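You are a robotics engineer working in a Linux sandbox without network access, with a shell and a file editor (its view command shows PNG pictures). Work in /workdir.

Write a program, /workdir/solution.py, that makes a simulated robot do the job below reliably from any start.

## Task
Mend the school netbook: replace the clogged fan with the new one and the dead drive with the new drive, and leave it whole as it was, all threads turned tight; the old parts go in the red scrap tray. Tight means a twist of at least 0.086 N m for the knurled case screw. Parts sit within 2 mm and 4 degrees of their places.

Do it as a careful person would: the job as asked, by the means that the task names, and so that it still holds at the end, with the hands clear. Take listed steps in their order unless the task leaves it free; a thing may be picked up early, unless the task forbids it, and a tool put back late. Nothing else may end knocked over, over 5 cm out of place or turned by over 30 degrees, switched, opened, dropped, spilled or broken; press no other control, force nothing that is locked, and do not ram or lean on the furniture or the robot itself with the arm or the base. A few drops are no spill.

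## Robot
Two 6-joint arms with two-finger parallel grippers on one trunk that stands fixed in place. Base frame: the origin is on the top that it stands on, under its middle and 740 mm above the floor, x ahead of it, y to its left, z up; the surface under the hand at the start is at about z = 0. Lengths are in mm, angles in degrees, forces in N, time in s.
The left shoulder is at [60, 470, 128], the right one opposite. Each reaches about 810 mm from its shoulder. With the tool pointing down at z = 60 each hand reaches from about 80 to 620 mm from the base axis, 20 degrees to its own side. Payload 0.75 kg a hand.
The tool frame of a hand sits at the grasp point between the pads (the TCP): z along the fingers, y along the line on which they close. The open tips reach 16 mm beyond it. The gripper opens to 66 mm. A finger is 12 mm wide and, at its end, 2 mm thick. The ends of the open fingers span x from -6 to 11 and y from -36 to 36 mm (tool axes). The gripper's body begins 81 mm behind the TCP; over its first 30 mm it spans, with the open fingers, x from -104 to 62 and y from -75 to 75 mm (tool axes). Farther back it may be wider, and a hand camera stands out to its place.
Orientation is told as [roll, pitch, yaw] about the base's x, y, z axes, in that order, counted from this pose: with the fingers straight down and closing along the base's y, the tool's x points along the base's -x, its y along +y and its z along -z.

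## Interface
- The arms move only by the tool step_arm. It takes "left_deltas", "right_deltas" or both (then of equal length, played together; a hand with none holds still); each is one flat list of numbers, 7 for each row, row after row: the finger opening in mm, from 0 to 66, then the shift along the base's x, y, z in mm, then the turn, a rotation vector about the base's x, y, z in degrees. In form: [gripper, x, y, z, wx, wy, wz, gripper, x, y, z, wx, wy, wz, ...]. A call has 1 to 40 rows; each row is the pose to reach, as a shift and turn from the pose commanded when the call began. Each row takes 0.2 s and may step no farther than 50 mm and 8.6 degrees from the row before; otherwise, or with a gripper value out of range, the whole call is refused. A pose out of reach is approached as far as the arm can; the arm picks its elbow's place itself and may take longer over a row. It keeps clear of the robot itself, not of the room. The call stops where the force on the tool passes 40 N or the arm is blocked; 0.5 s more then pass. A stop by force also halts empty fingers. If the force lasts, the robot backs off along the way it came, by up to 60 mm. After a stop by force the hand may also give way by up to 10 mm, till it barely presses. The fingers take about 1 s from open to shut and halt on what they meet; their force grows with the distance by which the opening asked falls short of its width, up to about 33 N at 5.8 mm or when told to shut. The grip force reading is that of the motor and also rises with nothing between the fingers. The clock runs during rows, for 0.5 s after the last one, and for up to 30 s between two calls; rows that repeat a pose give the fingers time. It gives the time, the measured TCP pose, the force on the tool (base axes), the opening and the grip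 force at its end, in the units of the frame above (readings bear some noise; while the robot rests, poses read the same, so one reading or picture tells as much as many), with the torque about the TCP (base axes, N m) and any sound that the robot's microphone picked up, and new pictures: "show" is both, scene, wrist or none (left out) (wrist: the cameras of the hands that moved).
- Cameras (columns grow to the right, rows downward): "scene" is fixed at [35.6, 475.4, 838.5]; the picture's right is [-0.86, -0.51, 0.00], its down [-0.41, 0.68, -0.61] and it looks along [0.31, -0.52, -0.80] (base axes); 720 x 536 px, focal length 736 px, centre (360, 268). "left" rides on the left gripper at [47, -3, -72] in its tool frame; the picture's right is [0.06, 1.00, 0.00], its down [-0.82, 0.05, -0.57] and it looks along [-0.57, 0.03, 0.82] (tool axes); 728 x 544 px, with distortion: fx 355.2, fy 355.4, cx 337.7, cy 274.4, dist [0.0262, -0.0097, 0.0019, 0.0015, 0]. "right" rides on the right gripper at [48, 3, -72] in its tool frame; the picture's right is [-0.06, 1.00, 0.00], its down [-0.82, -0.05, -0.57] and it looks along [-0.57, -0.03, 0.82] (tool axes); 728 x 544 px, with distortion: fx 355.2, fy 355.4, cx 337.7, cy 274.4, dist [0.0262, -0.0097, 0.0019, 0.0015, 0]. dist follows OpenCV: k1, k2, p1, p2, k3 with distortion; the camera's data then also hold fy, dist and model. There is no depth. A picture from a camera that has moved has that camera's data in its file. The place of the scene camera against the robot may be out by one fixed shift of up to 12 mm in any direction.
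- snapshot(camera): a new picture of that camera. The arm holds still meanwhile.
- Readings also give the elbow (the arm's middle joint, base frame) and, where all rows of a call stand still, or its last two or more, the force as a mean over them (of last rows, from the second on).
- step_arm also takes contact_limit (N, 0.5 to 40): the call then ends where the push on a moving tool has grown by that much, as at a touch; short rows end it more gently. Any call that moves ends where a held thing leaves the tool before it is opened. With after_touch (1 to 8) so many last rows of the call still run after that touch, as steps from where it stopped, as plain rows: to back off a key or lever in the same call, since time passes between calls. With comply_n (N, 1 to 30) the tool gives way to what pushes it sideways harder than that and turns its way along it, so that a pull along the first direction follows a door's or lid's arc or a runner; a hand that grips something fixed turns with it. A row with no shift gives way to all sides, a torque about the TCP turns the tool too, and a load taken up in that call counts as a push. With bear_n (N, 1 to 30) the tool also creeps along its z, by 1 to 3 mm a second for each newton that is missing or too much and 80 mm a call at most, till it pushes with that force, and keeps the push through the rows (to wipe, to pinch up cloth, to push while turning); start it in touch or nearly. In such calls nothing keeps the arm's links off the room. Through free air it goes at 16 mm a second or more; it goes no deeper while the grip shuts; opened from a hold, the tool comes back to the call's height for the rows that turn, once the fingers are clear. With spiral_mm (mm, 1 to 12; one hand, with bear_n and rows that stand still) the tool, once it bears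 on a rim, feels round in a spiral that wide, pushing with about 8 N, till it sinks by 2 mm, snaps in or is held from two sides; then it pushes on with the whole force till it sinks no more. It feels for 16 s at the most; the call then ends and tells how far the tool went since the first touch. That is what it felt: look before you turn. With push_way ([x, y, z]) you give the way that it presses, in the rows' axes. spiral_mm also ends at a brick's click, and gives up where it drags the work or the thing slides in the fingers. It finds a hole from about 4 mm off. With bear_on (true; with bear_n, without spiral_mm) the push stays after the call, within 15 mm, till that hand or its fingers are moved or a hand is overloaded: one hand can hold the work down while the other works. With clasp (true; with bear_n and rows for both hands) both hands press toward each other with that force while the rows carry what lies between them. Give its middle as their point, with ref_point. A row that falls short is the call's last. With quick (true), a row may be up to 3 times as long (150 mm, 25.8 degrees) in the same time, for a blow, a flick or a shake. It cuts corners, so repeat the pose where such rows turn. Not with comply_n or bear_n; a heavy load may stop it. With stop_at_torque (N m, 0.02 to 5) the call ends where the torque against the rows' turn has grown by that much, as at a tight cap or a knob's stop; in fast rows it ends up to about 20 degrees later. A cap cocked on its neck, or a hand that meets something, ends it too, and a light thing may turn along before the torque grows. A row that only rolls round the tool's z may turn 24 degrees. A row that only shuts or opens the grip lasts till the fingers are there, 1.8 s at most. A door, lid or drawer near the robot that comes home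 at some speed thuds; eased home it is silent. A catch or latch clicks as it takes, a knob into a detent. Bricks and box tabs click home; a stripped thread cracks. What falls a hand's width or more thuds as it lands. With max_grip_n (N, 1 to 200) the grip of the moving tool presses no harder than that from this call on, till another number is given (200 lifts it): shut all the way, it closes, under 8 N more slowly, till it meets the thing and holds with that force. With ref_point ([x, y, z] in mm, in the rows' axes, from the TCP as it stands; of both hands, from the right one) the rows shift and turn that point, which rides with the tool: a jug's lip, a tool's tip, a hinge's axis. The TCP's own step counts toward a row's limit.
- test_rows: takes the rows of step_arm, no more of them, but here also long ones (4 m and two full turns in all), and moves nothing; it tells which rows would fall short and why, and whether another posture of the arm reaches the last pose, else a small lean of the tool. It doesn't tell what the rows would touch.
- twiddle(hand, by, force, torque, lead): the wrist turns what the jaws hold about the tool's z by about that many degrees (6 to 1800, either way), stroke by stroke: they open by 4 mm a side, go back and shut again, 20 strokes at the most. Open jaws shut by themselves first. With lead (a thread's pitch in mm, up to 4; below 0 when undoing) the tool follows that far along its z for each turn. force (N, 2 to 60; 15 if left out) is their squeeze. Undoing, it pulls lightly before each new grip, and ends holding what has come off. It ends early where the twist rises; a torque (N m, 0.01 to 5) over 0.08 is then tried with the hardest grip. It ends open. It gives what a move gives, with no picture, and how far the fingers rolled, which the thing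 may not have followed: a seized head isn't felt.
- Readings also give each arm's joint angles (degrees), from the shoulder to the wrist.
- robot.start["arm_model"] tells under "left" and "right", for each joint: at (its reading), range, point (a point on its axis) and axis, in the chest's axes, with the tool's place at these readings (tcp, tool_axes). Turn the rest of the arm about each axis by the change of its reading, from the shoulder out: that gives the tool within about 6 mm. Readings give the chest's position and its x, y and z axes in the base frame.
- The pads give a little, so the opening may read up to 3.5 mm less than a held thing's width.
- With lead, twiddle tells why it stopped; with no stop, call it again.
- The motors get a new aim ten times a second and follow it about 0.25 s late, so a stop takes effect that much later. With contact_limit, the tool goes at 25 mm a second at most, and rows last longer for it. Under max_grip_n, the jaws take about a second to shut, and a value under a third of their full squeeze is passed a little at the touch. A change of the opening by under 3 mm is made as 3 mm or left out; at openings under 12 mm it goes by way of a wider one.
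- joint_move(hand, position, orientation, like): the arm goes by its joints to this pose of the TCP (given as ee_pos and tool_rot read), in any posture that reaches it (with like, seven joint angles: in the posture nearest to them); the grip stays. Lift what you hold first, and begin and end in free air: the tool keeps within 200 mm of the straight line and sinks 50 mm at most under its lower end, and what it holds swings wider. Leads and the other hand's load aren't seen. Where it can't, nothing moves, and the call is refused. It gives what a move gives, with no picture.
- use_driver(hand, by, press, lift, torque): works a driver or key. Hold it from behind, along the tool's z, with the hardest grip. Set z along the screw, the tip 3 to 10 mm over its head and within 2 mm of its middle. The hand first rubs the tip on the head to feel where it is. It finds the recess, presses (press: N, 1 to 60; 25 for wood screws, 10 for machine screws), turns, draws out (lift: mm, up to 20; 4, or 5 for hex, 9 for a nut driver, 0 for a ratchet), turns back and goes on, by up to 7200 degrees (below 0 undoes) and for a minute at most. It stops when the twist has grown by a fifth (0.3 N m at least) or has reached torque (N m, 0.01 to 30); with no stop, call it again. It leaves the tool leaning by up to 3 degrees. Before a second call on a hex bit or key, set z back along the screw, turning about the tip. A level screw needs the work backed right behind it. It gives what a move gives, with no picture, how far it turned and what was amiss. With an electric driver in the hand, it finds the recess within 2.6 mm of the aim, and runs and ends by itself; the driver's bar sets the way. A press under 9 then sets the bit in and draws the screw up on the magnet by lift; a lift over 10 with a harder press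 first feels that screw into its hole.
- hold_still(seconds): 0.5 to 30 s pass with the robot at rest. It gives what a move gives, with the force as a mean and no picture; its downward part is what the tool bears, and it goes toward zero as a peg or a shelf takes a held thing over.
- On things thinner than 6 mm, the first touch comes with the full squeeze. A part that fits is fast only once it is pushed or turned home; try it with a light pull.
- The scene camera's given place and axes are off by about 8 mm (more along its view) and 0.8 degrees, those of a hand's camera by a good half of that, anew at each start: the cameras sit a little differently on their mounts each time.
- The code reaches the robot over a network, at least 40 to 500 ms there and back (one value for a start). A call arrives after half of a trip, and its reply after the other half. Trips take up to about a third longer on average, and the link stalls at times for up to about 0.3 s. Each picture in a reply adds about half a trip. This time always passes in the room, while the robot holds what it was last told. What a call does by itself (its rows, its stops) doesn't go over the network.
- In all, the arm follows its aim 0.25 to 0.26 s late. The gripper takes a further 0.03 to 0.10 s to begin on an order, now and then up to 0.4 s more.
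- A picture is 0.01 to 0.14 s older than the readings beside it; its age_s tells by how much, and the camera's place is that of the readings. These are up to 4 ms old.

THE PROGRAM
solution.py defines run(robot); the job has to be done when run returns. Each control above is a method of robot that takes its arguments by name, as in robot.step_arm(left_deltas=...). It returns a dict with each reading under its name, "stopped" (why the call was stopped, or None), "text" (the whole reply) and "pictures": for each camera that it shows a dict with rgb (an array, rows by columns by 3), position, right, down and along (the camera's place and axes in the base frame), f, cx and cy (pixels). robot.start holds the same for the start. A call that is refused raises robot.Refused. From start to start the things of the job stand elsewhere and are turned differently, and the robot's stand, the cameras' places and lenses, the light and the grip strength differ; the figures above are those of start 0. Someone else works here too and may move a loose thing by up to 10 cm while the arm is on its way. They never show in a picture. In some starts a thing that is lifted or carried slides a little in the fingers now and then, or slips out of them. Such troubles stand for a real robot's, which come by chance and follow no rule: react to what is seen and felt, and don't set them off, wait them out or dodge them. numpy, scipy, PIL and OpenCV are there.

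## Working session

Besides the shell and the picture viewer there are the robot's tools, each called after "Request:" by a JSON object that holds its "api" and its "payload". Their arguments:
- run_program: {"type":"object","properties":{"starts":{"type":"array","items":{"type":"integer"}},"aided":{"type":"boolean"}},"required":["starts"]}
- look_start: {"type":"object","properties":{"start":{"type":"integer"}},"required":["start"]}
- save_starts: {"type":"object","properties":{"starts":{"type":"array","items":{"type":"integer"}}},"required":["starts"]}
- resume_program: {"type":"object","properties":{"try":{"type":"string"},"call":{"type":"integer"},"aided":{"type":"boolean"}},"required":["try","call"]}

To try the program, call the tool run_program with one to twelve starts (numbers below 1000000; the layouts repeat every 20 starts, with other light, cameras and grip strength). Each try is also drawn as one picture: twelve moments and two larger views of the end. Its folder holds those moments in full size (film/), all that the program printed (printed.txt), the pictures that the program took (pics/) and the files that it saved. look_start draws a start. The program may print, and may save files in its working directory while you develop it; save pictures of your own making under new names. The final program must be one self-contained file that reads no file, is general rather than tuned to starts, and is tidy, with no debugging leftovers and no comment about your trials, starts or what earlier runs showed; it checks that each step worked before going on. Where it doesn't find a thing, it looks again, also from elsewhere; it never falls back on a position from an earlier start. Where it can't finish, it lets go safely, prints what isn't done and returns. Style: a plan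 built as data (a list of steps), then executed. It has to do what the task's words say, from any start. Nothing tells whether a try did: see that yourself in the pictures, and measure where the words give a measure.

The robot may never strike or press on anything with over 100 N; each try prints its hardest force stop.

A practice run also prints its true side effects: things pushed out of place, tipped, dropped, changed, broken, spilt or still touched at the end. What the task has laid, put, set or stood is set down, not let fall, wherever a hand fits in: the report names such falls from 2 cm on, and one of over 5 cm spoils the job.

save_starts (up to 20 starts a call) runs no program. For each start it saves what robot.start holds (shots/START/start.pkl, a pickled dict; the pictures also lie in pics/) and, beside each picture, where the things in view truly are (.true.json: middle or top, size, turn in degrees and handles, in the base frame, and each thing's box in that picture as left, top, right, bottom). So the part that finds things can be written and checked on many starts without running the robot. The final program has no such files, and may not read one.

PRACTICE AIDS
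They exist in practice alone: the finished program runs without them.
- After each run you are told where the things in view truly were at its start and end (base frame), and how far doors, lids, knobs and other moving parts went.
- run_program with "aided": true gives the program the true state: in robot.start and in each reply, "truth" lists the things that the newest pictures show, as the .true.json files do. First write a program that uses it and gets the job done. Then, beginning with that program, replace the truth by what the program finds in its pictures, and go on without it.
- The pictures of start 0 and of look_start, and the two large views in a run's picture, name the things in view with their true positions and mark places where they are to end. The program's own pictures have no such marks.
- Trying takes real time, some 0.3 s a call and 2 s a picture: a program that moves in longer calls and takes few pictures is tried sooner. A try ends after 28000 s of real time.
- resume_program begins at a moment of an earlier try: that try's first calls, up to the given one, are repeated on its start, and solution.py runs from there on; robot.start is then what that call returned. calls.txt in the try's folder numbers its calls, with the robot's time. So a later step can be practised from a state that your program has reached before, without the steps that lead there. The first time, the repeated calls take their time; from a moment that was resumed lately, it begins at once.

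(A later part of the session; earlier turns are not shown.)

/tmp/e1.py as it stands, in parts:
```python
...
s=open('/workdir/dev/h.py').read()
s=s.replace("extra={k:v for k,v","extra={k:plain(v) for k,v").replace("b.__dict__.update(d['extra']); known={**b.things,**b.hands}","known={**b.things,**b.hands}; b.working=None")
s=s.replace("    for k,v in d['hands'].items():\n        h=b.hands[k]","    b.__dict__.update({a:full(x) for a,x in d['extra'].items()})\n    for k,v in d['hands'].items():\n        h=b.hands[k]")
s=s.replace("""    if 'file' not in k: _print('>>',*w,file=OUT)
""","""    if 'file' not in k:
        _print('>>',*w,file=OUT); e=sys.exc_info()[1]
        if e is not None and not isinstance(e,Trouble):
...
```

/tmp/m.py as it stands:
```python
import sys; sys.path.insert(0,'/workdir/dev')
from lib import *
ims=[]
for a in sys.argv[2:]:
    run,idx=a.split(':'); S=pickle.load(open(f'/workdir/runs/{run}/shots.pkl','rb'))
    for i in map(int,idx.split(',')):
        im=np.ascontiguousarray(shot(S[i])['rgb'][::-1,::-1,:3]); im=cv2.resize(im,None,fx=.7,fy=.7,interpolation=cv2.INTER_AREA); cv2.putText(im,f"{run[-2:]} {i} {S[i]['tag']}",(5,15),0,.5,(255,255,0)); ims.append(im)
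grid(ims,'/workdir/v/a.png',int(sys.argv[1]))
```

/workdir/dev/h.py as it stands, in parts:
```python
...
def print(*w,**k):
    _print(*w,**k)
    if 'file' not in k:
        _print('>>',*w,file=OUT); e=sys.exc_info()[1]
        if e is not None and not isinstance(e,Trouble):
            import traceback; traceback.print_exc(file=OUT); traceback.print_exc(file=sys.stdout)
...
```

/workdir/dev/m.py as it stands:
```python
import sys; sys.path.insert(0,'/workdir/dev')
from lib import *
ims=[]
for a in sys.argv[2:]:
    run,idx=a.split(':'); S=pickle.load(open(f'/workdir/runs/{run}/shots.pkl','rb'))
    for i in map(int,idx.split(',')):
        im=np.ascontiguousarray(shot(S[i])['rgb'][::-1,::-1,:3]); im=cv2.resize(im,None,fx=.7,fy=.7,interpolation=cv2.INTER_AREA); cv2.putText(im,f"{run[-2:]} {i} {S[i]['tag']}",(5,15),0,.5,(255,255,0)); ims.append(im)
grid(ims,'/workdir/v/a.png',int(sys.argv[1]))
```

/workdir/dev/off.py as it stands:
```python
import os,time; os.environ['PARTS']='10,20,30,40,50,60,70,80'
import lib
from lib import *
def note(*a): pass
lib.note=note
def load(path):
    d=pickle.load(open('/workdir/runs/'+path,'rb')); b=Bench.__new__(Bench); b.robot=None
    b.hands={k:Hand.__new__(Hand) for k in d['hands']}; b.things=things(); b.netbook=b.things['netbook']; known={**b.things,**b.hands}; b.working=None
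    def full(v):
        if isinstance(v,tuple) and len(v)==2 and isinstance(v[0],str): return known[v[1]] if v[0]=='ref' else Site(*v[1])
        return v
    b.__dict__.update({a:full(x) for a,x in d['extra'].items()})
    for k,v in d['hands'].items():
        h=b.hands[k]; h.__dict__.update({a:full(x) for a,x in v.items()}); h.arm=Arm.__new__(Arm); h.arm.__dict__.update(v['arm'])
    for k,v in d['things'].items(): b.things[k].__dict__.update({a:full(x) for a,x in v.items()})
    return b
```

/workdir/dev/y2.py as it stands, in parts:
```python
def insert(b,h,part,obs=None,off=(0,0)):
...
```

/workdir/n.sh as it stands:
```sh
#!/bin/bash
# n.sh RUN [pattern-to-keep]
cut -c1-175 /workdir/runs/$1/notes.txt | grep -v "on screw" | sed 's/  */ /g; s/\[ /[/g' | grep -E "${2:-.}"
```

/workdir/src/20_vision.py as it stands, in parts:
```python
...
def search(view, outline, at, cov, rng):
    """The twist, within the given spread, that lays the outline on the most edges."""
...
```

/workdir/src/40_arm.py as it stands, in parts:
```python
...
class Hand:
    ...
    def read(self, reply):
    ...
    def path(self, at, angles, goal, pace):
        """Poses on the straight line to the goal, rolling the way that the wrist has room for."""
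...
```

```bash
cd /workdir && cat dev/lg.py; python3 dev/lg.py 031_start28 768 828 right | cut -c1-170; for s in runs/03[01]_start*; do echo $s; sed -n '/== 16/,/== 17/p' $s/notes.txt | grep -E '!!|drag -|down' | cut -c1-230; done
```

```text
from off import *
run,a,b,h=sys.argv[1],int(sys.argv[2]),int(sys.argv[3]),sys.argv[4]
L=pickle.load(open(f'runs/{run}/log.pkl','rb')); np.set_printoptions(precision=1,floatmode='fixed')
for i in range(a,b+1):
    n,k,r=L[i]
    if n!='step_arm': print(i,n); continue
    d=np.reshape(k.get(h+'_deltas',np.zeros(7)),(-1,7))
    print(i,len(d),d[-1],'>',np.array(r[h+'_ee_pos']),np.array(r[h+'_tool_rot']),'F',np.array(r[h+'_ft_force']).round().astype(int),'Tz',r[h+'_torque'][2],r[h+'_width'],r[h+'_gripper_force'],k.get('stop_at_torque',''),(r['stopped'] or '')[:40])
768 2 [ 0.0 -0.0 -0.9 -3.0 -0.4  0.5 -0.7] > [404.8   1.3  91.7] [ -2.8  12.4 -93.3] F [ 4  3 -6] Tz 0.05 53.8 32.7  
769 2 [ 0.0  0.9  0.5 -1.9  0.1 -0.0 -0.3] > [406.0   2.6  92.4] [ -2.5  12.8 -93.5] F [ 9 11 -2] Tz 0.1 53.8 32.9  
770 2 [ 0.0 -0.7 -1.1 -1.6 -0.4  0.3  0.1] > [405.2   1.9  92.1] [ -2.7  12.5 -93.5] F [ 4  5 -4] Tz 0.01 53.8 32.8  
771 3 [  0.0  -0.6  -1.3 -14.5  -1.0   0.6   0.4] > [404.2   1.1  88.0] [ -3.0  12.3 -93.6] F [-2 -1 -3] Tz -0.07 53.8 33.0  
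772 2 [ 0.0  0.9  0.6 -2.5 -0.0 -0.1 -0.0] > [405.1   2.1  87.8] [ -2.8  12.6 -93.7] F [ 3  3 -1] Tz -0.07 53.8 32.7  
773 2 [ 0.0  0.0 -0.1 -2.5 -0.0 -0.0 -0.0] > [405.3   2.1  86.1] [ -2.7  12.7 -93.7] F [2 2 1] Tz -0.05 53.8 33.0  
774 2 [ 0.0  0.0 -0.1 -2.5 -0.1  0.0 -0.0] > [406.0   1.8  85.1] [ -2.7  12.7 -93.7] F [3 3 3] Tz -0.02 53.8 32.8  
775 2 [ 0.0 -0.5  0.1 -2.5 -0.1  0.0 -0.0] > [405.6   0.5  82.1] [ -2.8  12.5 -93.8] F [-1 -1  2] Tz -0.2 53.8 33.0  
776 2 [ 0.0  0.0  1.1 -2.5 -0.0  0.0 -0.0] > [405.7   0.8  81.6] [ -2.8  12.5 -93.7] F [2 3 5] Tz -0.08 53.8 32.9  
777 2 [ 0.0 -0.1  0.8 -2.5 -0.0  0.0 -0.0] > [405.8   0.8  81.4] [ -2.8  12.5 -93.7] F [-2 -5  5] Tz -0.05 53.8 33.0  
778 2 [ 0.0 -0.2  0.8 -2.5 -0.0  0.0 -0.0] > [406.0   0.8  76.8] [ -2.9  12.3 -93.7] F [-5 -6  4] Tz -0.03 53.8 32.7  
779 2 [ 0.0 -0.3  0.9 -2.5 -0.0  0.0 -0.0] > [406.1   0.8  76.7] [ -2.9  12.3 -93.7] F [ 1 -1  8] Tz -0.02 53.8 32.7  
780 2 [ 0.0 -0.4  0.9 -2.5 -0.0  0.0 -0.0] > [406.1   0.8  76.5] [ -2.9  12.3 -93.7] F [-2 -7  9] Tz 0.02 53.8 33.2  
781 2 [ 0.0 -0.4  0.9 -2.5 -0.0  0.0 -0.0] > [406.1   0.7  75.1] [ -2.9  12.2 -93.7] F [ -7 -11   9] Tz 0.09 53.8 32.8  
782 2 [ 0.0 -0.4  1.0 -2.5 -0.0  0.0 -0.0] > [406.0   0.7  74.4] [ -2.9  12.2 -93.7] F [-2 -4 14] Tz 0.1 53.8 33.2  
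783 2 [ 0.0 -0.3  1.0 -2.5 -0.0  0.0 -0.0] > [405.9   0.7  74.3] [ -2.8  12.1 -93.6] F [-14 -21  10] Tz 0.32 53.8 32.9  
784 2 [ 0.0 -0.3  1.1 -2.5 -0.0  0.0 -0.0] > [405.9   0.8  74.2] [ -2.8  12.0 -93.6] F [-16 -24  12] Tz 0.32 53.8 33.2  
785 2 [ 0.0 -0.3  1.0 -2.5  0.1  0.0 -0.0] > [406.0   0.9  74.1] [ -2.8  12.0 -93.6] F [-17 -28  14] Tz 0.38 53.8 33.0  
786 2 [ 0.0 -0.4  0.9 -2.5  0.1  0.0 -0.0] > [406.1   0.9  74.1] [ -2.7  12.0 -93.6] F [-11 -20  20] Tz 0.49 53.8 32.8  
787 2 [ 0.0 -0.6  0.9 -2.5  0.1  0.0 -0.0] > [406.1   1.0  74.0] [ -2.7  12.1 -93.6] F [ -5 -14  24] Tz 0.42 53.8 32.8  
788 2 [ 0.0 -0.6  0.7 -2.5 -0.0  0.0 -0.0] > [406.2   1.1  74.0] [ -2.6  12.2 -93.6] F [ -4 -12  26] Tz 0.43 53.8 33.0  
789 2 [ 0.0 -0.7  0.6 -2.5 -0.0  0.0 -0.0] > [406.3   1.1  73.8] [ -2.5  12.3 -93.7] F [ -4 -13  28] Tz 0.42 53.8 32.8  
790 2 [ 0.0 -0.9  0.5 -2.5 -0.0  0.0 -0.0] > [406.5   1.6  73.3] [ -2.4  12.5 -93.7] F [ -6 -15  30] Tz 0.44 53.8 32.8  
791 2 [ 0.0 -1.1 -0.1 -2.5 -0.0  0.0 -0.0] > [406.7   2.2  72.7] [ -2.3  12.8 -93.8] F [ -4 -14  32] Tz 0.5 53.8 32.5  
792 2 [ 0.0 -1.3 -0.3 -2.5 -0.2  0.1 -0.0] > [406.7   2.3  72.4] [ -2.0  13.1 -93.9] F [-11 -21  27] Tz 0.66 53.8 33.0  
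793 2 [ 0.0 -1.3 -0.4 -2.6 -0.5  0.4  0.0] > [406.7   2.4  72.4] [ -1.9  13.1 -93.9] F [ -9 -20  29] Tz 0.49 53.8 32.7  
794 2 [ 0.0 -1.3 -0.6 -2.5 -0.5  0.5  0.0] > [406.8   2.1  72.7] [ -2.1  12.7 -93.9] F [ 8 12  5] Tz 0.02 53.8 32.6  stopped in row 2 (right hand): the force
795 2 [ 0.0  0.0  0.0  0.0 -0.0  0.0  0.0] > [406.8   2.1  72.7] [ -2.1  12.7 -93.9] F [ 8 10  5] Tz 0.06 53.8 32.4  
796 4 [ 0.0 -1.9  0.1 32.8  0.0  0.5  0.3] > [404.8   0.3  97.6] [ -2.8  12.1 -93.8] F [ -9 -10  -7] Tz 0.1 53.8 33.1  
797 snapshot
798 3 [  0.0  -1.3   3.6 -13.3  -2.6   0.1   0.4] > [405.0   3.2  89.9] [ -2.5  10.2 -93.2] F [-12 -16  -6] Tz 0.09 53.8 33.0  
799 2 [ 0.0  0.7 -3.0 -0.2  0.1 -0.0  0.3] > [405.4   3.9  89.3] [ -2.3  10.3 -93.2] F [ 5  6 -1] Tz 0.0 53.8 33.1  
800 2 [ 0.0 -0.3 -0.4 -2.5 -0.0  0.0 -0.0] > [406.3   3.0  82.4] [ -2.4  10.2 -93.5] F [10 14  0] Tz -0.08 53.8 32.9  
801 2 [ 0.0 -1.1  0.1 -2.5 -0.0  0.0 -0.0] > [406.1   3.0  80.3] [ -2.3  10.3 -93.6] F [14 18  0] Tz -0.06 53.8 32.7  
802 2 [ 0.0 -0.9  0.1 -2.5 -0.0  0.0 -0.0] > [406.3   3.0  79.7] [ -2.2  10.4 -93.6] F [13 16  2] Tz -0.04 53.8 33.0  
803 2 [ 0.0 -1.2  0.0 -2.5 -0.0  0.0 -0.0] > [406.2   2.6  77.1] [ -2.1  10.6 -93.7] F [12 14  1] Tz -0.09 53.8 33.3  
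804 2 [ 0.0 -1.1  0.4 -2.5 -0.2  0.1 -0.0] > [405.4   1.5  75.6] [ -2.2  10.3 -93.8] F [-5 -8 -8] Tz -0.05 53.8 33.1  
805 2 [ 0.0 -0.3  1.6 -2.5 -0.0  0.0 -0.0] > [405.4   1.6  75.6] [ -2.3  10.3 -93.8] F [ -9 -14  -6] Tz 0.0 53.8 33.2  
806 2 [ 0.0 -0.3  1.5 -2.5 -0.0  0.0 -0.0] > [405.4   1.6  75.5] [ -2.3  10.2 -93.8] F [-10 -14  -4] Tz 0.08 53.8 32.3  
807 2 [ 0.0 -0.3  1.5 -2.5 -0.0  0.0 -0.0] > [405.5   1.7  75.2] [ -2.3  10.2 -93.8] F [-10 -16  -2] Tz 0.1 53.8 32.9  
808 2 [ 0.0 -0.4  1.4 -2.5 -0.0  0.0 -0.0] > [405.3   1.9  74.6] [ -2.4  10.2 -93.8] F [-11 -18   1] Tz 0.12 53.8 33.0  
809 2 [ 0.0 -0.1  1.2 -2.5 -0.0  0.0 -0.0] > [405.4   2.0  74.1] [ -2.4  10.1 -93.9] F [-12 -21   2] Tz 0.13 53.8 32.0  
810 2 [ 0.0 -0.3  1.2 -2.5  0.0 -0.0  0.1] > [405.6   2.2  74.0] [ -2.4  10.1 -93.9] F [ -6 -13   7] Tz 0.16 53.8 32.4  
811 2 [ 0.0 -0.5  1.0 -2.5 -0.0 -0.0  0.1] > [405.5   1.8  73.1] [ -2.4  10.0 -93.9] F [-10 -18   6] Tz 0.26 53.8 32.6  
812 2 [ 0.0 -0.4  1.4 -2.5 -0.0 -0.0  0.1] > [405.5   2.1  72.1] [ -2.5  10.0 -93.9] F [ -5 -12  10] Tz 0.11 53.8 32.8  
813 2 [ 0.0 -0.3  1.1 -2.5 -0.0 -0.0  0.1] > [405.8   2.3  70.3] [ -2.5   9.9 -93.9] F [-10 -17  10] Tz 0.12 53.8 32.5  
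814 2 [ 0.0 -0.6  1.0 -2.5  0.0 -0.0  0.1] > [405.9   2.4  70.2] [ -2.4   9.9 -93.8] F [-3 -9 16] Tz 0.06 53.8 32.5  
815 2 [ 0.0 -0.8  0.8 -2.5  0.0  0.0 -0.0] > [405.9   2.6  70.2] [ -2.4   9.9 -93.8] F [ -9 -18  16] Tz 0.13 53.8 32.7  
816 2 [ 0.0 -0.8  0.6 -2.5  0.0  0.0 -0.0] > [406.1   3.3  69.9] [ -2.2  10.0 -93.8] F [ -2 -10  21] Tz 0.18 53.8 32.4  
817 2 [ 0.0 -1.1 -0.1 -2.5 -0.0  0.0 -0.0] > [406.1   3.3  69.9] [ -1.9  10.3 -93.8] F [ 2 -7 22] Tz 0.33 53.8 32.7  
818 2 [ 0.0 -1.1 -0.1 -2.5 -0.0  0.3 -0.0] > [406.1   3.3  69.8] [ -1.9  10.4 -93.8] F [ 2 -8 22] Tz 0.43 53.8 32.6  
819 2 [ 0.0 -1.1 -0.1 -2.5 -0.0  0.3 -0.0] > [406.1   3.3  69.8] [ -1.7  10.6 -93.8] F [ -3 -13  23] Tz 0.51 53.6 32.7  
820 2 [ 0.0 -1.1  0.0 -2.5 -0.1  0.5  0.0] > [406.1   3.3  69.8] [ -1.8  10.7 -93.8] F [ -3 -14  24] Tz 0.48 53.6 32.5  
821 2 [ 0.0 -1.1  0.1 -2.5 -0.2  0.4  0.0] > [406.2   3.3  69.7] [ -1.9  10.6 -93.8] F [-15 -27  21] Tz 0.4 53.6 33.1  
822 2 [ 0.0 -1.2 -0.0 -2.4 -0.2  0.3 -0.0] > [406.2   3.4  69.7] [ -1.9  10.7 -93.8] F [ -2 -12  26] Tz 0.42 53.8 32.8  
823 2 [ 0.0 -1.2 -0.0 -2.4 -0.3  0.3  0.0] > [406.4   3.2  70.2] [ -2.0  10.6 -93.9] F [ 0 -1  0] Tz -0.02 53.8 33.1  stopped in row 2 (right hand): the force
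824 2 [ 0.0  0.0  0.0  0.0 -0.0  0.0  0.0] > [406.4   3.1  70.2] [ -2.0  10.6 -93.9] F [-1 -2  0] Tz -0.01 53.8 32.6  
825 2 [66.0  0.0  0.0  0.0  0.0  0.0  0.0] > [406.4   2.4  70.5] [ -2.0  10.4 -93.8] F [-9 -9 -2] Tz 0.07 65.8 0.1  
826 7 [66.0 -0.0  0.2 40.1  1.0 -0.8  0.0] > [406.4   2.6  97.4] [ -2.0  10.4 -93.6] F [-1 -1 -5] Tz 0.12 65.8 0.1  
827 snapshot
828 1 [0.0 0.0 0.0 0.0 0.0 0.0 0.0] > [406.4   2.6  98.2] [ -2.0  10.5 -93.6] F [ 1 -1 -4] Tz 0.08 65.8 0.0  
runs/030_start14
   !! [809] snap 
     drag -15.7/-8 -14.2/-6 -13.7/-2 -12.5/-4 -10.7/-3 -8.7/-3 -6.8/-4 -6.2/-3 -5.6/-1 -5.5/2 -3.3/-1 -1.6/3 -1.5/4 -1.3/6 -1.1/7 -1.1/6 -1.1/8 -1.1/8 -1.1/10 -0.7/8 -0.7/5 -0.6/1 -0.5/5
[820] down R53.5 battery [62.9  1.6 31.0  0.1 -0.2  0.0] T[62,1,47]y0t0 [-0.9  0.1  1.0 -0.1  0.2  0.2]
runs/030_start15
   !! [743] snap 
     drag -17.0/-5 -16.9/-1 -15.2/-1 -13.1/-1 -11.9/-0 -10.9/1 -8.8/-0 -6.9/1 -6.7/3 -5.9/5 -5.7/7 -5.3/9 -1.3/7 -1.0/8 -0.9/9 -0.9/9 -0.9/7 -0.9/6 -0.9/7 -0.9/9 -0.9/10 -0.9/10 -0.9/10 -0.9/10 -0.8/9 -0.9/11 -0.9/12 -0.9/13 -0.8/
[768] down R53.6 battery [63.4 -0.7 31.1  0.2 -0.2 -0.1] T[63,-1,47]y0t0 [-0.2 -0.6  0.9 -0.2  0.2 -0.3]
runs/030_start17
   !! [799] snap 
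     drag -19.8/-4 -15.7/-5 -14.7/-3 -13.0/-3 -11.4/-5 -8.6/-7 -7.7/-4 -6.3/-3 -5.8/0 -2.2/0 -1.2/1 -1.2/3 -1.2/3 -1.2/4 -1.1/5 -1.1/6 -1.1/8 -1.1/5 -1.1/4 -1.1/4 -1.1/3 -1.1/4 -1.1/5 -1.0/4 -1.0/4 -0.9/11 -0.9/16 -0.8/18 -0.8/17 
[831] down R53.6 battery [62.9  0.1 31.2  0.2 -0.2 -0.2] T[62,0,47]y0t0 [-0.7 -0.4  0.8 -0.2  0.2  0.2]
runs/030_start18
   !! [761] snap 
     drag -18.5/-3 -14.5/-4 -13.8/-3 -12.9/-2 -9.4/-1 -7.4/0 -6.1/-1 -5.5/1 -2.8/1 -1.3/2 -1.3/3 -1.3/4 -1.3/6 -1.3/7 -1.3/8 -1.3/10 -1.3/12 -1.3/13 -1.3/15 -1.2/14 -1.1/15 -1.1/17 -1.0/16 -1.1/16 -1.0/13 -1.0/10 -0.9/10 -0.9/10 -
[798] down R53.6 battery [62.6  1.6 31.4  0.3 -0.4 -0.0] T[63,1,47]y0t0 [-1.1 -0.3  0.6 -0.3  0.4  0.4]
runs/030_start19
   !! [760] snap 
     drag -19.5/-2 -16.8/-2 -14.8/2 -13.8/4 -12.1/6 -9.6/4 -7.0/5 -6.7/8 -5.7/9 -2.6/8 -1.5/8 -1.5/11 -1.5/14 -1.4/10 -1.4/12 -1.4/12 -1.3/11 -1.3/11 -1.3/10 -1.3/10 -1.3/12 -1.3/13 -1.3/13 -1.3/13 -1.2/12 -1.2/14 -1.2/15 -1.2/16 
[784] down R53.6 battery [63.0 -0.3 31.6  0.4 -0.3  0.1] T[63,0,47]y0t0 [-0.4 -1.0  0.4 -0.4  0.3 -0.1]
runs/030_start20
   !! [831] snap 
     drag -18.2/-0 -15.8/3 -10.9/-2 -10.1/2 -6.7/0 -6.7/3 -6.0/6 -5.0/3 -4.6/5 -2.9/5 -1.2/4 -1.2/6 -1.2/8 -1.2/8 -1.2/6 -1.2/3 -1.1/3 -1.1/3 -1.1/3 -1.1/3 -1.0/6 -1.0/8 -1.1/10 -1.1/10 -1.1/10 -1.1/8 -1.1/5 -1.1/2 -1.1/0 -1.0/7 -
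[859] down R53.5 battery [63.1  0.6 31.4  0.3 -0.4  0.3] T[62,0,47]y0t0 [-0.6 -0.9  0.6 -0.3  0.4 -0.1]
runs/030_start21
runs/030_start22
   !! [752] snap 
     drag -19.7/-1 -17.3/-2 -16.5/3 -13.5/-1 -11.9/0 -9.2/-2 -7.7/-3 -7.3/-1 -7.2/2 -5.8/1 -5.7/1 -5.2/0 -5.1/2 -1.7/2 -1.5/5 -1.5/8 -1.5/11 -1.3/10 -1.3/8 -1.3/6 -1.2/10 -1.3/13 -1.3/15 -1.3/18 -1.3/18 -1.1/15 -1.2/13 -1.2/12 -1.
[773] down R53.5 battery [62.2 -0.1 31.4  0.0 -0.2  0.0] T[62,0,47]y0t0 [ 0.1 -0.3  0.6 -0.0  0.2 -0.2]
runs/030_start23
   !! [764] snap 
     drag -19.5/-3 -17.5/-5 -17.0/-0 -15.4/-1 -12.6/2 -9.9/3 -6.1/1 -5.6/3 -4.8/4 -3.1/-0 -3.1/-1 -3.0/-1 -3.0/1 -1.5/5 -1.5/9 -1.2/10 -1.2/9 -1.2/8 -1.2/7 -1.1/11 -1.1/14 -1.1/17 -1.3/17 -1.3/17 -1.3/16 -1.3/17 -1.3/18 -1.3/18 -1
[790] down R53.6 battery [63.2  0.0 31.6 -0.0 -0.1  0.2] T[61,-1,47]y0t0 [-1.2  1.5  0.4  0.0  0.1  0.3]
runs/030_start7
runs/031_start21
   !! [823] snap 
     drag -17.0/-7 -15.6/-5 -13.3/-6 -12.8/-4 -12.0/-2 -9.4/-4 -7.6/-1 -7.1/2 -5.6/2 -5.0/4 -2.9/2 -1.9/4 -1.2/3 -1.2/2 -1.2/-0 -1.2/-2 -1.2/6 -1.2/8 -1.2/10 -1.1/11 -1.0/13 -1.0/14 -1.0/15 -0.9/14 -0.9/10 -0.9/8 -0.8/10 -0.7/13 -
[851] down R53.6 battery [63.1  1.2 31.1  0.3 -0.3  0.4] T[62,1,47]y0t0 [-0.8 -0.9  0.9 -0.3  0.3 -0.1]
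runs/031_start23
runs/031_start24
   !! [809] snap 
     drag -12.8/-2 -10.6/4 -5.0/-0 -2.9/0 -1.5/1 -1.5/0 -1.5/1 -1.4/-0 -1.4/1 -1.4/3 -1.3/2 -1.3/3 -1.3/4 -1.3/6 -1.3/5 -1.2/5 -1.3/3 -1.3/3 -1.2/4 -1.1/6 -1.1/8 -1.1/11 -1.1/13 -1.1/15 -1.0/18 -1.0/21
[830] down R53.6 battery [62.4  1.0 31.5  0.2 -0.3  0.2] T[62,1,47]y0t0 [-0.4 -0.7  0.5 -0.2  0.3  0.1]
runs/031_start25
   !! [813] snap 
     drag -22.5/1 -19.4/-3 -16.0/-8 -14.8/-6 -14.7/-4 -13.3/-1 -12.8/3 -10.4/3 -8.5/2 -6.9/1 -6.2/2 -6.1/4 -5.5/5 -5.4/8 -4.9/10 -2.0/7 -1.8/7 -1.0/6 -0.9/11 -0.9/13 -0.8/13 -0.8/11 -0.8/10 -0.8/9 -0.8/6 -0.6/10 -0.6/11 -0.6/12 -0
[830] down R53.6 battery [63.4 -0.9 31.0  0.2 -0.4 -0.5] T[63,-1,47]y0t0 [ 0.2 -0.6  1.0 -0.2  0.4 -0.3]
runs/031_start26
   !! [807] snap 
     drag -19.6/-3 -18.0/-5 -14.9/-8 -12.9/-6 -12.0/1 -9.6/3 -7.7/5 -7.0/6 -6.1/4 -5.7/6 -5.6/5 -5.3/4 -5.3/4 -5.3/3 -5.3/2 -5.2/5 -1.2/6 -1.2/6 -1.2/7 -1.2/8 -1.2/9 -1.2/10 -1.2/11 -1.2/13 -1.1/12 -1.1/14 -1.1/15 -1.0/16 -0.8/17 
[828] down R53.6 battery [63.7  0.5 31.2  0.2 -0.3  0.0] T[64,1,47]y0t0 [-0.6 -0.7  0.8 -0.2  0.3 -0.2]
runs/031_start27
   !! [849] snap 
     drag -18.1/-7 -17.2/-6 -15.0/-5 -14.1/1 -12.6/1 -10.3/2 -7.9/4 -5.8/3 -5.3/5 -5.1/8 -2.9/7 -1.5/5 -1.5/4 -1.6/1 -1.7/-3 -1.6/1 -1.6/5 -1.6/8 -1.6/10 -1.5/13 -1.5/13 -1.5/10 -1.5/7 -1.4/6 -1.3/10 -1.3/14 -1.3/17 -1.2/16 -1.2/1
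[875] down R53.8 battery [62.2  0.7 31.6  0.2 -0.3  0.1] T[62,1,47]y0t0 [-0.5 -0.5  0.4 -0.2  0.3  0.2]
runs/031_start28
   !! [794] None stopped in row 2 (right hand): the force on the tool passed its limit at 40 N (the reading
     drag -18.8/-4 -18.6/-5 -16.9/-7 -15.9/-4 -12.9/-8 -12.4/-7 -12.2/-5 -7.6/-6 -7.5/-4 -7.3/-2 -5.9/-1 -5.2/-1 -5.2/0 -5.1/3 -5.0/5 -5.0/7 -4.9/9 -4.9/9 -4.7/10 -4.2/12 -3.6/15 -3.3/10 -3.3/5 -3.6/-7
[794] down R53.8 battery [63.6  1.9 34.1  0.4 -0.6  0.1] T[63,1,51]y0t2 [-1.8 -0.5 -2.1 -0.4  0.6  0.2]
>> put the battery in: the battery doesn't go down
   !! [823] None stopped in row 2 (right hand): the force on the tool passed its limit at 40 N (the reading
     drag -21.9/6 -15.0/0 -12.9/0 -12.3/6 -9.7/1 -8.3/-0 -8.3/0 -8.2/1 -7.9/-0 -7.2/-0 -6.8/0 -6.7/2 -5.8/1 -4.7/1 -3.0/2 -2.9/4 -2.9/9 -2.6/13 -2.6/12 -2.5/14 -2.5/12 -2.5/10 -2.4/11 -2.4/11 -2.9/-7
[823] down R53.8 battery [63.4  1.5 33.3  0.4 -0.4  0.0] T[63,0,49]y0t1 [-1.7 -0.1 -1.3 -0.4  0.4  0.3]
runs/031_start29
   !! [774] None stopped in row 5 (right hand): the held thing left the tool; the commanded pose is now the
   !! [820] snap 
     drag -16.7/0 -12.4/1 -8.8/1 -7.5/3 -7.1/6 -6.4/4 -6.2/6 -6.0/8 -5.8/9 -5.2/4 -4.9/1 -4.8/-0 -4.6/5 -4.5/10 -0.9/10 -0.7/10 -0.8/13 -0.7/15 -0.6/13 -0.6/13 -0.6/12 -0.6/12 -0.5/12
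[828] down R53.8 battery [62.6  0.8 31.0  0.3 -0.3 -0.1] T[62,1,47]y0t0 [-0.1 -0.8  1.0 -0.3  0.3  0.0]
runs/031_start30
   !! [766] snap 
     drag -18.4/-5 -16.8/-4 -14.9/-3 -13.6/-0 -9.7/-4 -6.8/-8 -6.7/-8 -6.2/-7 -5.8/-6 -5.4/-5 -1.6/-5 -1.6/-4 -1.5/-2 -1.5/0 -1.4/2 -1.4/4 -1.4/4 -1.4/5 -1.4/5 -1.4/4 -1.3/5 -1.3/6 -1.3/7 -1.3/9 -1.3/12 -1.2/14 -1.2/13 -1.2/11 -1.
[792] down R53.7 battery [63.1  0.9 31.4  0.4 -0.3 -0.0] T[63,1,47]y0t0 [-0.9 -0.4  0.6 -0.4  0.3 -0.0]
runs/031_start7
   !! [811] snap 
     drag -17.8/-7 -17.6/-10 -15.0/-10 -14.2/-7 -13.0/-5 -11.3/-6 -10.4/-3 -7.6/-4 -7.4/-1 -6.4/-0 -6.1/2 -5.3/3 -5.2/5 -2.1/5 -2.0/6 -1.8/7 -1.7/8 -1.7/8 -1.7/7 -1.7/6 -1.7/6 -1.7/4 -1.7/3 -1.8/4 -1.7/9 -1.4/11 -1.4/14 -1.3/17 -1
[833] down R53.6 battery [62.6  0.5 31.7  0.4 -0.3 -0.3] T[63,1,47]y0t0 [-1.1 -0.9  0.3 -0.4  0.3  0.4]
```

```bash
cd /workdir && cat > dev/t21.py <<'E'
from off import *
import glob,re
for run in sys.argv[1:]:
    L=pickle.load(open(f'runs/{run}/log.pkl','rb')); txt=open(f'runs/{run}/notes.txt').read()
    a=int(re.search(r'== 16 .* call (\d+)',txt).group(1)); b=int(re.search(r'== 17 .* call (\d+)',txt).group(1))
    out=[]
    for i in range(a,b):
        n,k,r=L[i]
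        T=[t for t in r.get('truth',[]) if 'battery' in t['name']]
        if n=='step_arm' and T and T[0]['centre'][2]<54 and T[0]['centre'][0]>300:
            out.append(f"{T[0]['centre'][2]:.0f}t{T[0]['tilt']}F{r['right_ft_force'][2]:.0f}"+('*' if r.get('heard') else ''))
            if r.get('heard'): break
    print(run,*out)
print(T)
E
python3 dev/t21.py 031_start28 031_start29 031_start26 031_start25 031_start27 031_start7 030_start15 030_start22 031_start30; for s in runs/03[01]_start*; do echo $s $(sed -n '/== 1 /,/== 2 /p' $s/notes.txt | grep -E 'drag' | sed -n 2p| cut -c1-200); done; python3 dev/m.py 3 031_start28:135,136,137,138,139,140
```

```text
031_start28 53t1F8 53t1F9 52t2F9 51t3F14 51t3F10 51t3F12 51t3F14 51t3F20 51t3F24 51t3F26 51t2F28 51t2F30 51t2F32 51t2F27 51t2F29 51t2F5 51t2F5 53t0F1 53t0F2 53t0F7 52t1F6 51t1F10 49t1F10 49t1F16 49t1F16 49t1F21 49t1F22 49t1F22 49t1F23 49t1F24 49t1F21 49t1F26 49t1F0 49t1F0 49t1F-2 49t1F-5
031_start29 53t0F4 53t0F6 52t0F9 52t0F9 52t0F10 52t1F11 51t1F8 51t1F8 51t1F10 51t1F11 51t1F16 47t0F15*
031_start26 53t3F9 53t3F10 52t3F9 51t2F11 51t2F12 51t2F13 51t2F8 51t2F16 51t2F14 51t2F15 47t0F14*
031_start25 53t1F7 52t1F9 52t1F11 51t1F10 51t1F14 51t1F13 48t1F14*
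031_start27 53t0F5 51t0F8 51t0F10 51t0F11 48t0F8*
031_start7 53t1F6 53t1F9 52t1F12 51t0F13 51t1F16 51t1F16 48t0F15*
030_start15 53t0F1 53t0F6 52t0F9 52t0F8 51t0F11 47t0F10*
030_start22 53t1F4 53t1F4 53t1F3 52t1F9 52t1F9 51t1F12 51t1F10 47t0F10*
031_start30 52t1F1 52t1F4 52t1F6 51t1F4 51t1F6 47t1F4*
[{'name': 'long-life battery', 'centre': [407.0, -44.0, 47.0], 'size': [189.0, 54.0, 30.0], 'yaw': -90.0, 'tilt': 1, 'foot_top_z': [32.0, 63.0]}]
runs/030_start14 drag 20.1/2 18.4/4 13.7/-1 9.5/-6 8.2/-3 3.5/-7 3.2/-5 0.8/-7 -1.8/-6
runs/030_start15 drag 20.7/3 19.5/5 17.3/5 17.1/9 15.4/11 12.6/10 6.6/9 3.1/8 -1.6/7
runs/030_start17 drag 19.6/-0 19.5/4 18.9/6 15.4/5 12.4/3 8.5/0 5.2/0 1.2/-4 0.1/-8
runs/030_start18 drag 20.8/4 18.2/1 15.2/2 13.5/1 12.4/5 9.6/6 7.0/2 3.5/-5 -1.6/-3
runs/030_start19 drag 19.6/0 15.3/-5 14.0/-3 9.2/-10 6.4/-9 3.7/-14 3.4/-12 3.3/-8 2.6/-8 0.2/-9
runs/030_start20 drag 20.9/0 20.9/3 20.8/5 20.7/5 19.6/5 19.4/6 19.2/9 18.7/11 12.1/7 5.4/6 0.1/13
runs/030_start21 drag 20.6/2 19.1/4 19.2/9 19.1/13 14.8/8 12.1/6 7.9/2 7.1/2 3.4/-0 1.0/-0 0.2/1
runs/030_start22 drag 19.1/0 15.6/-3 12.5/-4 10.7/-4 7.9/-6 6.2/-6 2.9/-7 2.5/-4 2.1/-1 -1.9/-9
runs/030_start23 drag 20.9/4 20.7/7 18.9/7 18.5/11 13.8/8 11.0/9 5.1/5 -0.9/-1
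runs/030_start7 drag 20.9/4 18.6/1 15.0/-2 14.7/2 12.5/3 12.1/5 4.8/2 -2.3/-3
runs/031_start21 drag 19.7/2 18.4/2 18.3/8 15.6/6 10.8/0 7.3/-4 6.0/-6 3.2/-6 1.7/-2 0.3/1
runs/031_start23 drag 20.1/2 17.8/2 15.2/0 12.9/1 10.0/-2 8.4/-0 5.4/2 4.9/5 -2.0/-8
runs/031_start24 drag 20.9/3 20.8/8 18.1/8 16.8/11 11.6/5 9.0/5 6.1/3 1.8/-3 1.5/-2 -2.4/-6
runs/031_start25 drag 20.8/4 20.2/8 17.3/6 13.2/2 11.6/5 7.3/0 5.1/4 1.1/3 0.6/4 -0.0/6
runs/031_start26 drag 20.9/3 19.2/4 19.1/9 17.8/8 13.9/5 11.4/5 6.6/-0 2.5/-5 0.9/-4 -0.9/-6
runs/031_start27 drag 21.0/4 21.0/9 19.6/10 19.0/12 15.2/9 12.9/8 8.8/5 6.6/4 5.5/5 1.2/3 -0.1/5
runs/031_start28 drag 20.7/5 18.7/6 17.7/10 12.8/6 9.1/4 6.4/3 4.5/7 -3.9/-4
runs/031_start29 drag 20.7/4 20.6/8 20.6/12 18.7/13 13.7/9 10.1/6 6.7/2 5.6/2 4.7/4 3.2/6 -0.1/4
runs/031_start30 drag 20.9/3 19.9/6 17.9/6 14.0/3 11.6/1 8.8/-2 6.2/-4 1.1/-4 -0.7/-5
runs/031_start7 drag 21.1/3 20.6/6 19.3/7 15.4/2 14.4/5 11.2/0 3.5/-3 -1.3/-5
```

View /workdir/v/a.png

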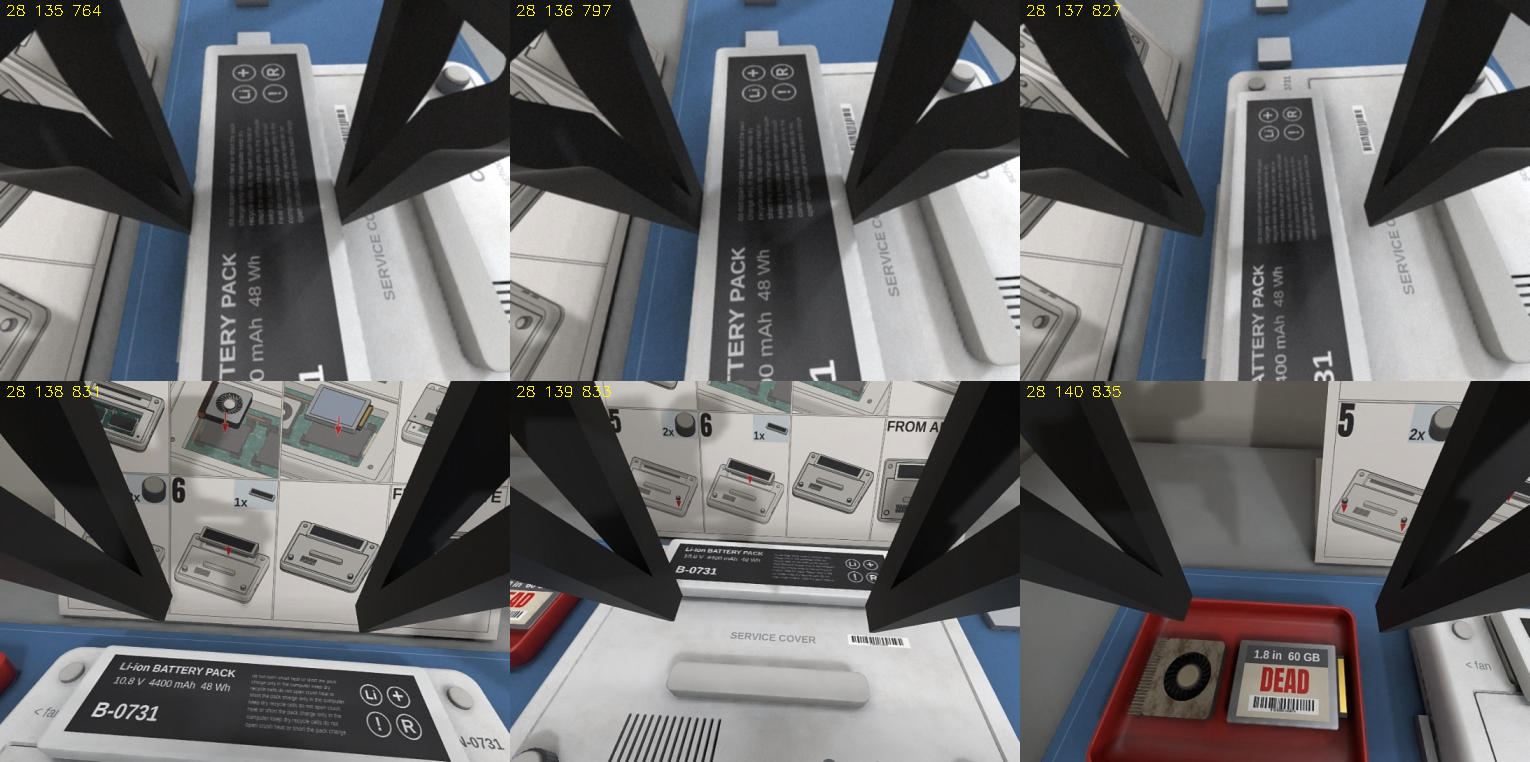

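```bash
cd /workdir && ./n.sh 031_start23 | sed -n '/== 7/,$p' | head -20; ./n.sh 031_start21 | sed -n '/== 9/,/== 10/p'; ./n.sh 031_start27 | sed -n '/== 9/,/== 10/p'; cat dev/off.py dev/m.py; python3 - <<'E'
import sys; sys.path.insert(0,'dev')
from off import *
S=pickle.load(open('runs/031_start23/shots.pkl','rb'))
print([(i,s['tag']) for i,s in enumerate(S) if 370<int(s['tag'])<450])
E
```

```text
== 7 scrap the clogged fan call 335 t=565.0
[347] gripped L48.6 clogged fan [-24.6 50.4 36.1 0.1 -0.1 0.2] T[-25,51,41]y0t0 [-0.0 0.2 -0.0 0.0 0.1 -0.2] [0.1 0.1 0.7 0.0 0.1 -0.2]
 drag 3.9/-6 2.5/-2 0.3/-2
[350] lifted L48.6 clogged fan [-25.0 49.8 44.8 0.1 -0.1 0.1] T[-25,50,49]y0t0 [0.3 0.6 0.3 0.0 0.0 0.1]
[351] in hand L48.6 clogged fan [-24.7 49.8 44.4 0.1 -0.1 0.1] T[-25,50,49]y0t0 66 66 66 66 [-0.1 -0.1 -0.1 -0.1 0.0 -0.1]
 !! [352] None stopped in row 19 (left hand): the held thing left the tool; the commanded pose is now the
>> scrap the clogged fan: the clogged fan slipped out of the left hand
[361] found L66.1 clogged fan [40.6 204.4 27.1 -6.2 -1.0 -0.0] T[40,203,31]y0t23
[367] sighted L66.1 clogged fan [40.5 205.3 27.6 -3.0 -2.2 3.0] T[40,203,31]y0t23
>> scrap the clogged fan: the clogged fan isn't found
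[415] found L66.1 clogged fan [40.5 204.5 27.1 -5.9 -0.3 -0.3] T[40,203,31]y0t23
[421] sighted L66.1 clogged fan [40.4 204.9 25.8 -3.2 -2.6 5.2] T[40,203,31]y0t23
>> scrap the clogged fan: the clogged fan isn't found
[468] found L66.1 clogged fan [40.6 204.4 26.9 -6.4 -1.8 0.5] T[40,203,31]y0t23
[474] sighted L66.1 clogged fan [40.6 204.9 27.8 -4.3 -0.6 0.2] T[40,203,31]y0t23
>> scrap the clogged fan: the clogged fan isn't found
[521] found L66.1 clogged fan [40.6 204.8 27.4 -5.8 -1.1 -0.1] T[40,203,31]y0t23
[527] sighted L66.1 clogged fan [40.6 204.7 27.1 -5.9 -1.1 0.2] T[40,203,31]y0t23
>> scrap the clogged fan: the clogged fan isn't found
[574] found L66.1 clogged fan [40.7 204.4 26.7 -6.1 -1.2 -0.3] T[40,203,31]y0t23
== 9 scrap the dead drive call 415 t=581.7
[429] gripped L53.0 dead drive [-24.3 -34.4 36.0 0.1 0.2 0.3] T[-25,-38,40]y0t0 [-0.0 0.0 -0.1 -0.1 -0.1 -0.4] [-0.5 1.1 -0.2 0.2 -0.0 -0.4]
 drag 8.5/2 4.9/2 0.1/-1
[432] lifted L53.0 dead drive [-24.7 -35.0 44.9 0.3 0.4 0.4] T[-25,-38,49]y0t0 [0.4 0.6 0.1 -0.2 -0.2 -0.1]
[433] in hand L53.0 dead drive [-24.7 -35.2 45.1 0.2 0.4 0.2] T[-25,-38,49]y0t0 132 132 132 146 [-0.0 -0.5 0.2 -0.0 0.0 -0.3]
 !! [434] None stopped in row 7 (left hand): the held thing left the tool; the commanded pose is now the 
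>> scrap the dead drive: the dead drive slipped out of the left hand
[439] found L65.9 dead drive [-15.2 -0.2 42.3 8.6 0.2 0.2] T[-15,-3,46]y0t9
[441] sighted L65.9 dead drive [-15.1 -0.2 42.0 8.2 0.2 0.1] T[-15,-3,46]y0t9
[443] sighted L65.9 dead drive [-15.3 -0.4 42.0 7.9 1.3 0.3] T[-15,-3,46]y0t9
[456] gripped L53.0 dead drive [-15.8 -0.4 42.3 8.7 0.6 0.3] T[-16,-4,46]y0t8 [0.2 -0.2 -0.6 -0.3 -0.2 -0.0] [0.6 -0.3 1.3 -0.5 -0.4 -0.0]
 drag 6.3/-1 3.5/1 -1.0/-3
[459] lifted L53.0 dead drive [-15.5 -0.7 52.3 8.8 0.6 0.2] T[-16,-4,55]y0t9 [-0.3 0.3 -1.0 -0.1 0.0 0.1]
[460] in hand L53.0 dead drive [-15.6 -1.1 51.8 8.7 0.5 0.4] T[-16,-4,55]y0t9 120 120 120 140 [-0.0 -0.4 -0.2 -0.1 -0.1 0.2]
 no fix #80
[462] in hand L53.0 dead drive [40.7 204.4 48.8 0.3 -0.1 -0.4] T[41,201,52]y0t1 131 131 131 140 [-0.0 0.0 -0.0 -0.0 -0.0 0.0]
[462] tray L53.0 tray [44.9 260.4 12.0 0.1 -0.2 -0.1] T[45,260,23]y0t0
 no fix #81
[464] in hand L53.0 dead drive [44.2 229.6 30.1 -0.2 -0.5 -0.1] T[44,227,33]y0t1 130 130 130 140 [-0.0 0.0 -0.0 -0.0 -0.0 0.0]
 drag -2.3/-0 -2.2/4
[467] down L53.0 dead drive [44.0 231.5 16.6 0.3 0.1 -0.1] T[44,229,20]y0t0 [0.9 -1.2 -0.7 -0.1 -0.3 -0.0]
[471] let go L61.9 dead drive [43.9 231.7 16.2 0.3 0.0 -0.1] T[44,229,20]y0t0 True [-0.9 1.3 0.3 0.1 0.2 0.0]
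== 10 fit the new drive call 471 t=659.0
== 9 scrap the dead drive call 431 t=702.9
[445] gripped L52.8 dead drive [-25.4 -34.5 36.0 -0.0 -0.2 0.2] T[-25,-37,40]y0t0 [-0.0 -0.6 0.7 -0.1 0.3 -0.0] [0.6 -1.1 3.3 -0.0 0.2 -0.2]
 drag 7.5/1 5.3/0 2.7/1 -3.3/1
[449] lifted L52.8 dead drive [-24.5 -36.4 48.3 -0.5 -0.3 0.6] T[-24,-39,52]y0t1 [-0.9 1.9 -3.3 0.5 0.1 -0.4]
[450] in hand L52.8 dead drive [-24.4 -36.5 48.2 -0.5 -0.3 0.5] T[-24,-39,52]y0t1 115 115 115 135 [-0.0 -0.3 0.1 0.0 0.0 -0.1]
[452] in hand L52.8 dead drive [44.7 206.1 45.8 0.5 0.1 -0.3] T[45,203,49]y0t0 108 107 108 135 [0.0 0.0 -0.0 0.0 0.0 -0.0]
[452] tray L52.8 tray [45.2 260.8 12.1 0.2 -0.1 -0.1] T[45,260,23]y0t0
 no fix #73
[454] in hand L52.8 dead drive [44.8 230.3 28.8 0.1 0.0 -0.5] T[45,227,32]y0t0 105 105 105 135 [0.0 0.0 -0.0 0.0 0.0 0.0]
 drag -4.9/2 -4.7/6
[457] down L52.8 dead drive [46.0 230.0 19.3 -0.0 -0.3 0.0] T[46,227,23]y0t0 [-0.8 0.7 -3.2 0.2 0.2 -0.1]
>> scrap the dead drive: the dead drive doesn't go down
 no fix #74
[460] in hand L52.8 dead drive [44.1 207.1 44.4 0.4 0.1 -0.2] T[44,204,48]y0t0 106 106 106 135 [0.0 0.0 -0.0 0.0 0.0 0.0]
[460] tray L52.8 tray [45.2 260.8 12.1 0.1 -0.1 -0.0] T[45,260,23]y0t0
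 no fix #75
[462] in hand L52.8 dead drive [45.6 230.0 30.5 0.1 -0.2 0.2] T[46,227,34]y0t0 105 105 105 135 [0.0 -0.0 -0.0 0.0 0.0 0.0]
 drag -5.1/2 -4.9/5
[465] down L52.8 dead drive [46.2 230.0 19.4 -0.4 -0.3 -0.2] T[46,227,23]y0t0 [-1.0 0.8 -3.4 0.5 0.2 0.1]
>> scrap the dead drive: the dead drive doesn't go down
[468] in hand L52.8 dead drive [-25.9 -34.5 52.9 0.3 0.2 -0.3] T[-26,-37,57]y0t0 114 114 114 135 [-0.0 -0.0 0.0 -0.0 0.0 -0.0]
 drag -7.3/-4 -4.7/-4 -2.1/-4 -2.0/-2 -2.0/0 -1.9/2 -1.9/1 -1.9/1 -1.9/1 -1.9/1 -2.0/3 -2.0/6 -1.9/8
[488] down L52.8 dead drive [-24.7 -35.1 36.4 -0.3 -0.3 0.1] T[-25,-38,40]y0t0 [-0.2 0.6 -0.4 0.3 0.3 -0.2]
[492] let go L61.8 dead drive [-24.9 -34.9 35.9 -0.1 -0.1 0.1] T[-25,-38,40]y0t0 True [-0.1 -0.4 -0.1 -0.1 -0.1 0.1]
[510] gripped L52.8 dead drive [-25.0 -35.0 36.0 -0.1 -0.1 0.1] T[-25,-38,40]y0t0 [0.3 0.2 0.0 0.1 0.1 0.0] [0.1 0.3 -0.4 0.1 0.1 0.1]
 drag 5.8/1 2.9/-0 -0.6/-2
[513] lifted L52.8 dead drive [-24.6 -35.1 45.5 -0.1 -0.1 0.2] T[-25,-38,50]y0t0 [-0.4 0.2 -0.6 -0.0 -0.0 -0.1]
[514] in hand L52.8 dead drive [-24.8 -35.2 45.8 -0.1 -0.1 0.1] T[-25,-38,50]y0t0 117 118 117 142 [-0.0 -0.0 0.3 -0.0 0.0 -0.0]
[516] in hand L52.8 dead drive [47.8 205.1 48.3 -0.3 -0.1 -0.1] T[48,202,52]y0t0 111 111 111 142 [-0.0 -0.0 0.0 0.0 0.0 0.0]
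[516] tray L52.8 tray [45.4 260.1 12.0 0.1 -0.1 -0.0] T[45,260,23]y0t0
[518] in hand L52.8 dead drive [46.3 231.6 29.1 0.4 -0.3 -0.4] T[46,229,33]y0t0 109 109 109 142 [0.0 -0.0 -0.0 -0.0 0.0 0.0]
 drag -2.2/-2 -1.9/0 -1.8/3
[522] down L52.8 dead drive [46.1 230.1 16.3 -0.0 -0.1 0.2] T[46,227,20]y0t0 [-0.7 -0.1 -0.3 0.2 0.0 -0.2]
[526] let go L61.8 dead drive [45.8 230.0 16.1 0.3 -0.2 0.2] T[46,227,20]y0t0 True [0.5 -0.1 0.2 0.1 -0.1 0.3]
== 10 fit the new drive call 526 t=850.8
import os,time; os.environ['PARTS']='10,20,30,40,50,60,70,80'
import lib
from lib import *
def note(*a): pass
lib.note=note
def load(path):
    d=pickle.load(open('/workdir/runs/'+path,'rb')); b=Bench.__new__(Bench); b.robot=None
    b.hands={k:Hand.__new__(Hand) for k in d['hands']}; b.things=things(); b.netbook=b.things['netbook']; known={**b.things,**b.hands}; b.working=None
    def full(v):
        if isinstance(v,tuple) and len(v)==2 and isinstance(v[0],str): return known[v[1]] if v[0]=='ref' else Site(*v[1])
        return v
    b.__dict__.update({a:full(x) for a,x in d['extra'].items()})
    for k,v in d['hands'].items():
        h=b.hands[k]; h.__dict__.update({a:full(x) for a,x in v.items()}); h.arm=Arm.__new__(Arm); h.arm.__dict__.update(v['arm'])
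    for k,v in d['things'].items(): b.things[k].__dict__.update({a:full(x) for a,x in v.items()})
    return b
import sys; sys.path.insert(0,'/workdir/dev')
from lib import *
ims=[]
for a in sys.argv[2:]:
    run,idx=a.split(':'); S=pickle.load(open(f'/workdir/runs/{run}/shots.pkl','rb'))
    for i in map(int,idx.split(',')):
        im=np.ascontiguousarray(shot(S[i])['rgb'][::-1,::-1,:3]); im=cv2.resize(im,None,fx=.7,fy=.7,interpolation=cv2.INTER_AREA); cv2.putText(im,f"{run[-2:]} {i} {S[i]['tag']}",(5,15),0,.5,(255,255,0)); ims.append(im)
grid(ims,'/workdir/v/a.png',int(sys.argv[1]))
[(65, '372'), (66, '374'), (67, '376'), (68, '380'), (69, '382'), (70, '384'), (71, '387'), (72, '390'), (73, '393'), (74, '396'), (75, '398'), (76, '400'), (77, '402'), (78, '404'), (79, '406'), (80, '408'), (81, '411'), (82, '413'), (83, '415'), (84, '417'), (85, '419'), (86, '421'), (87, '426'), (88, '428'), (89, '430'), (90, '433'), (91, '435'), (92, '437'), (93, '440'), (94, '443'), (95, '446'), (96, '449')]
```

```bash
cd /workdir && python3 dev/m.py 3 031_start23:57,58,59,60,61,62,63,83,84
```

```text
(no output)
```

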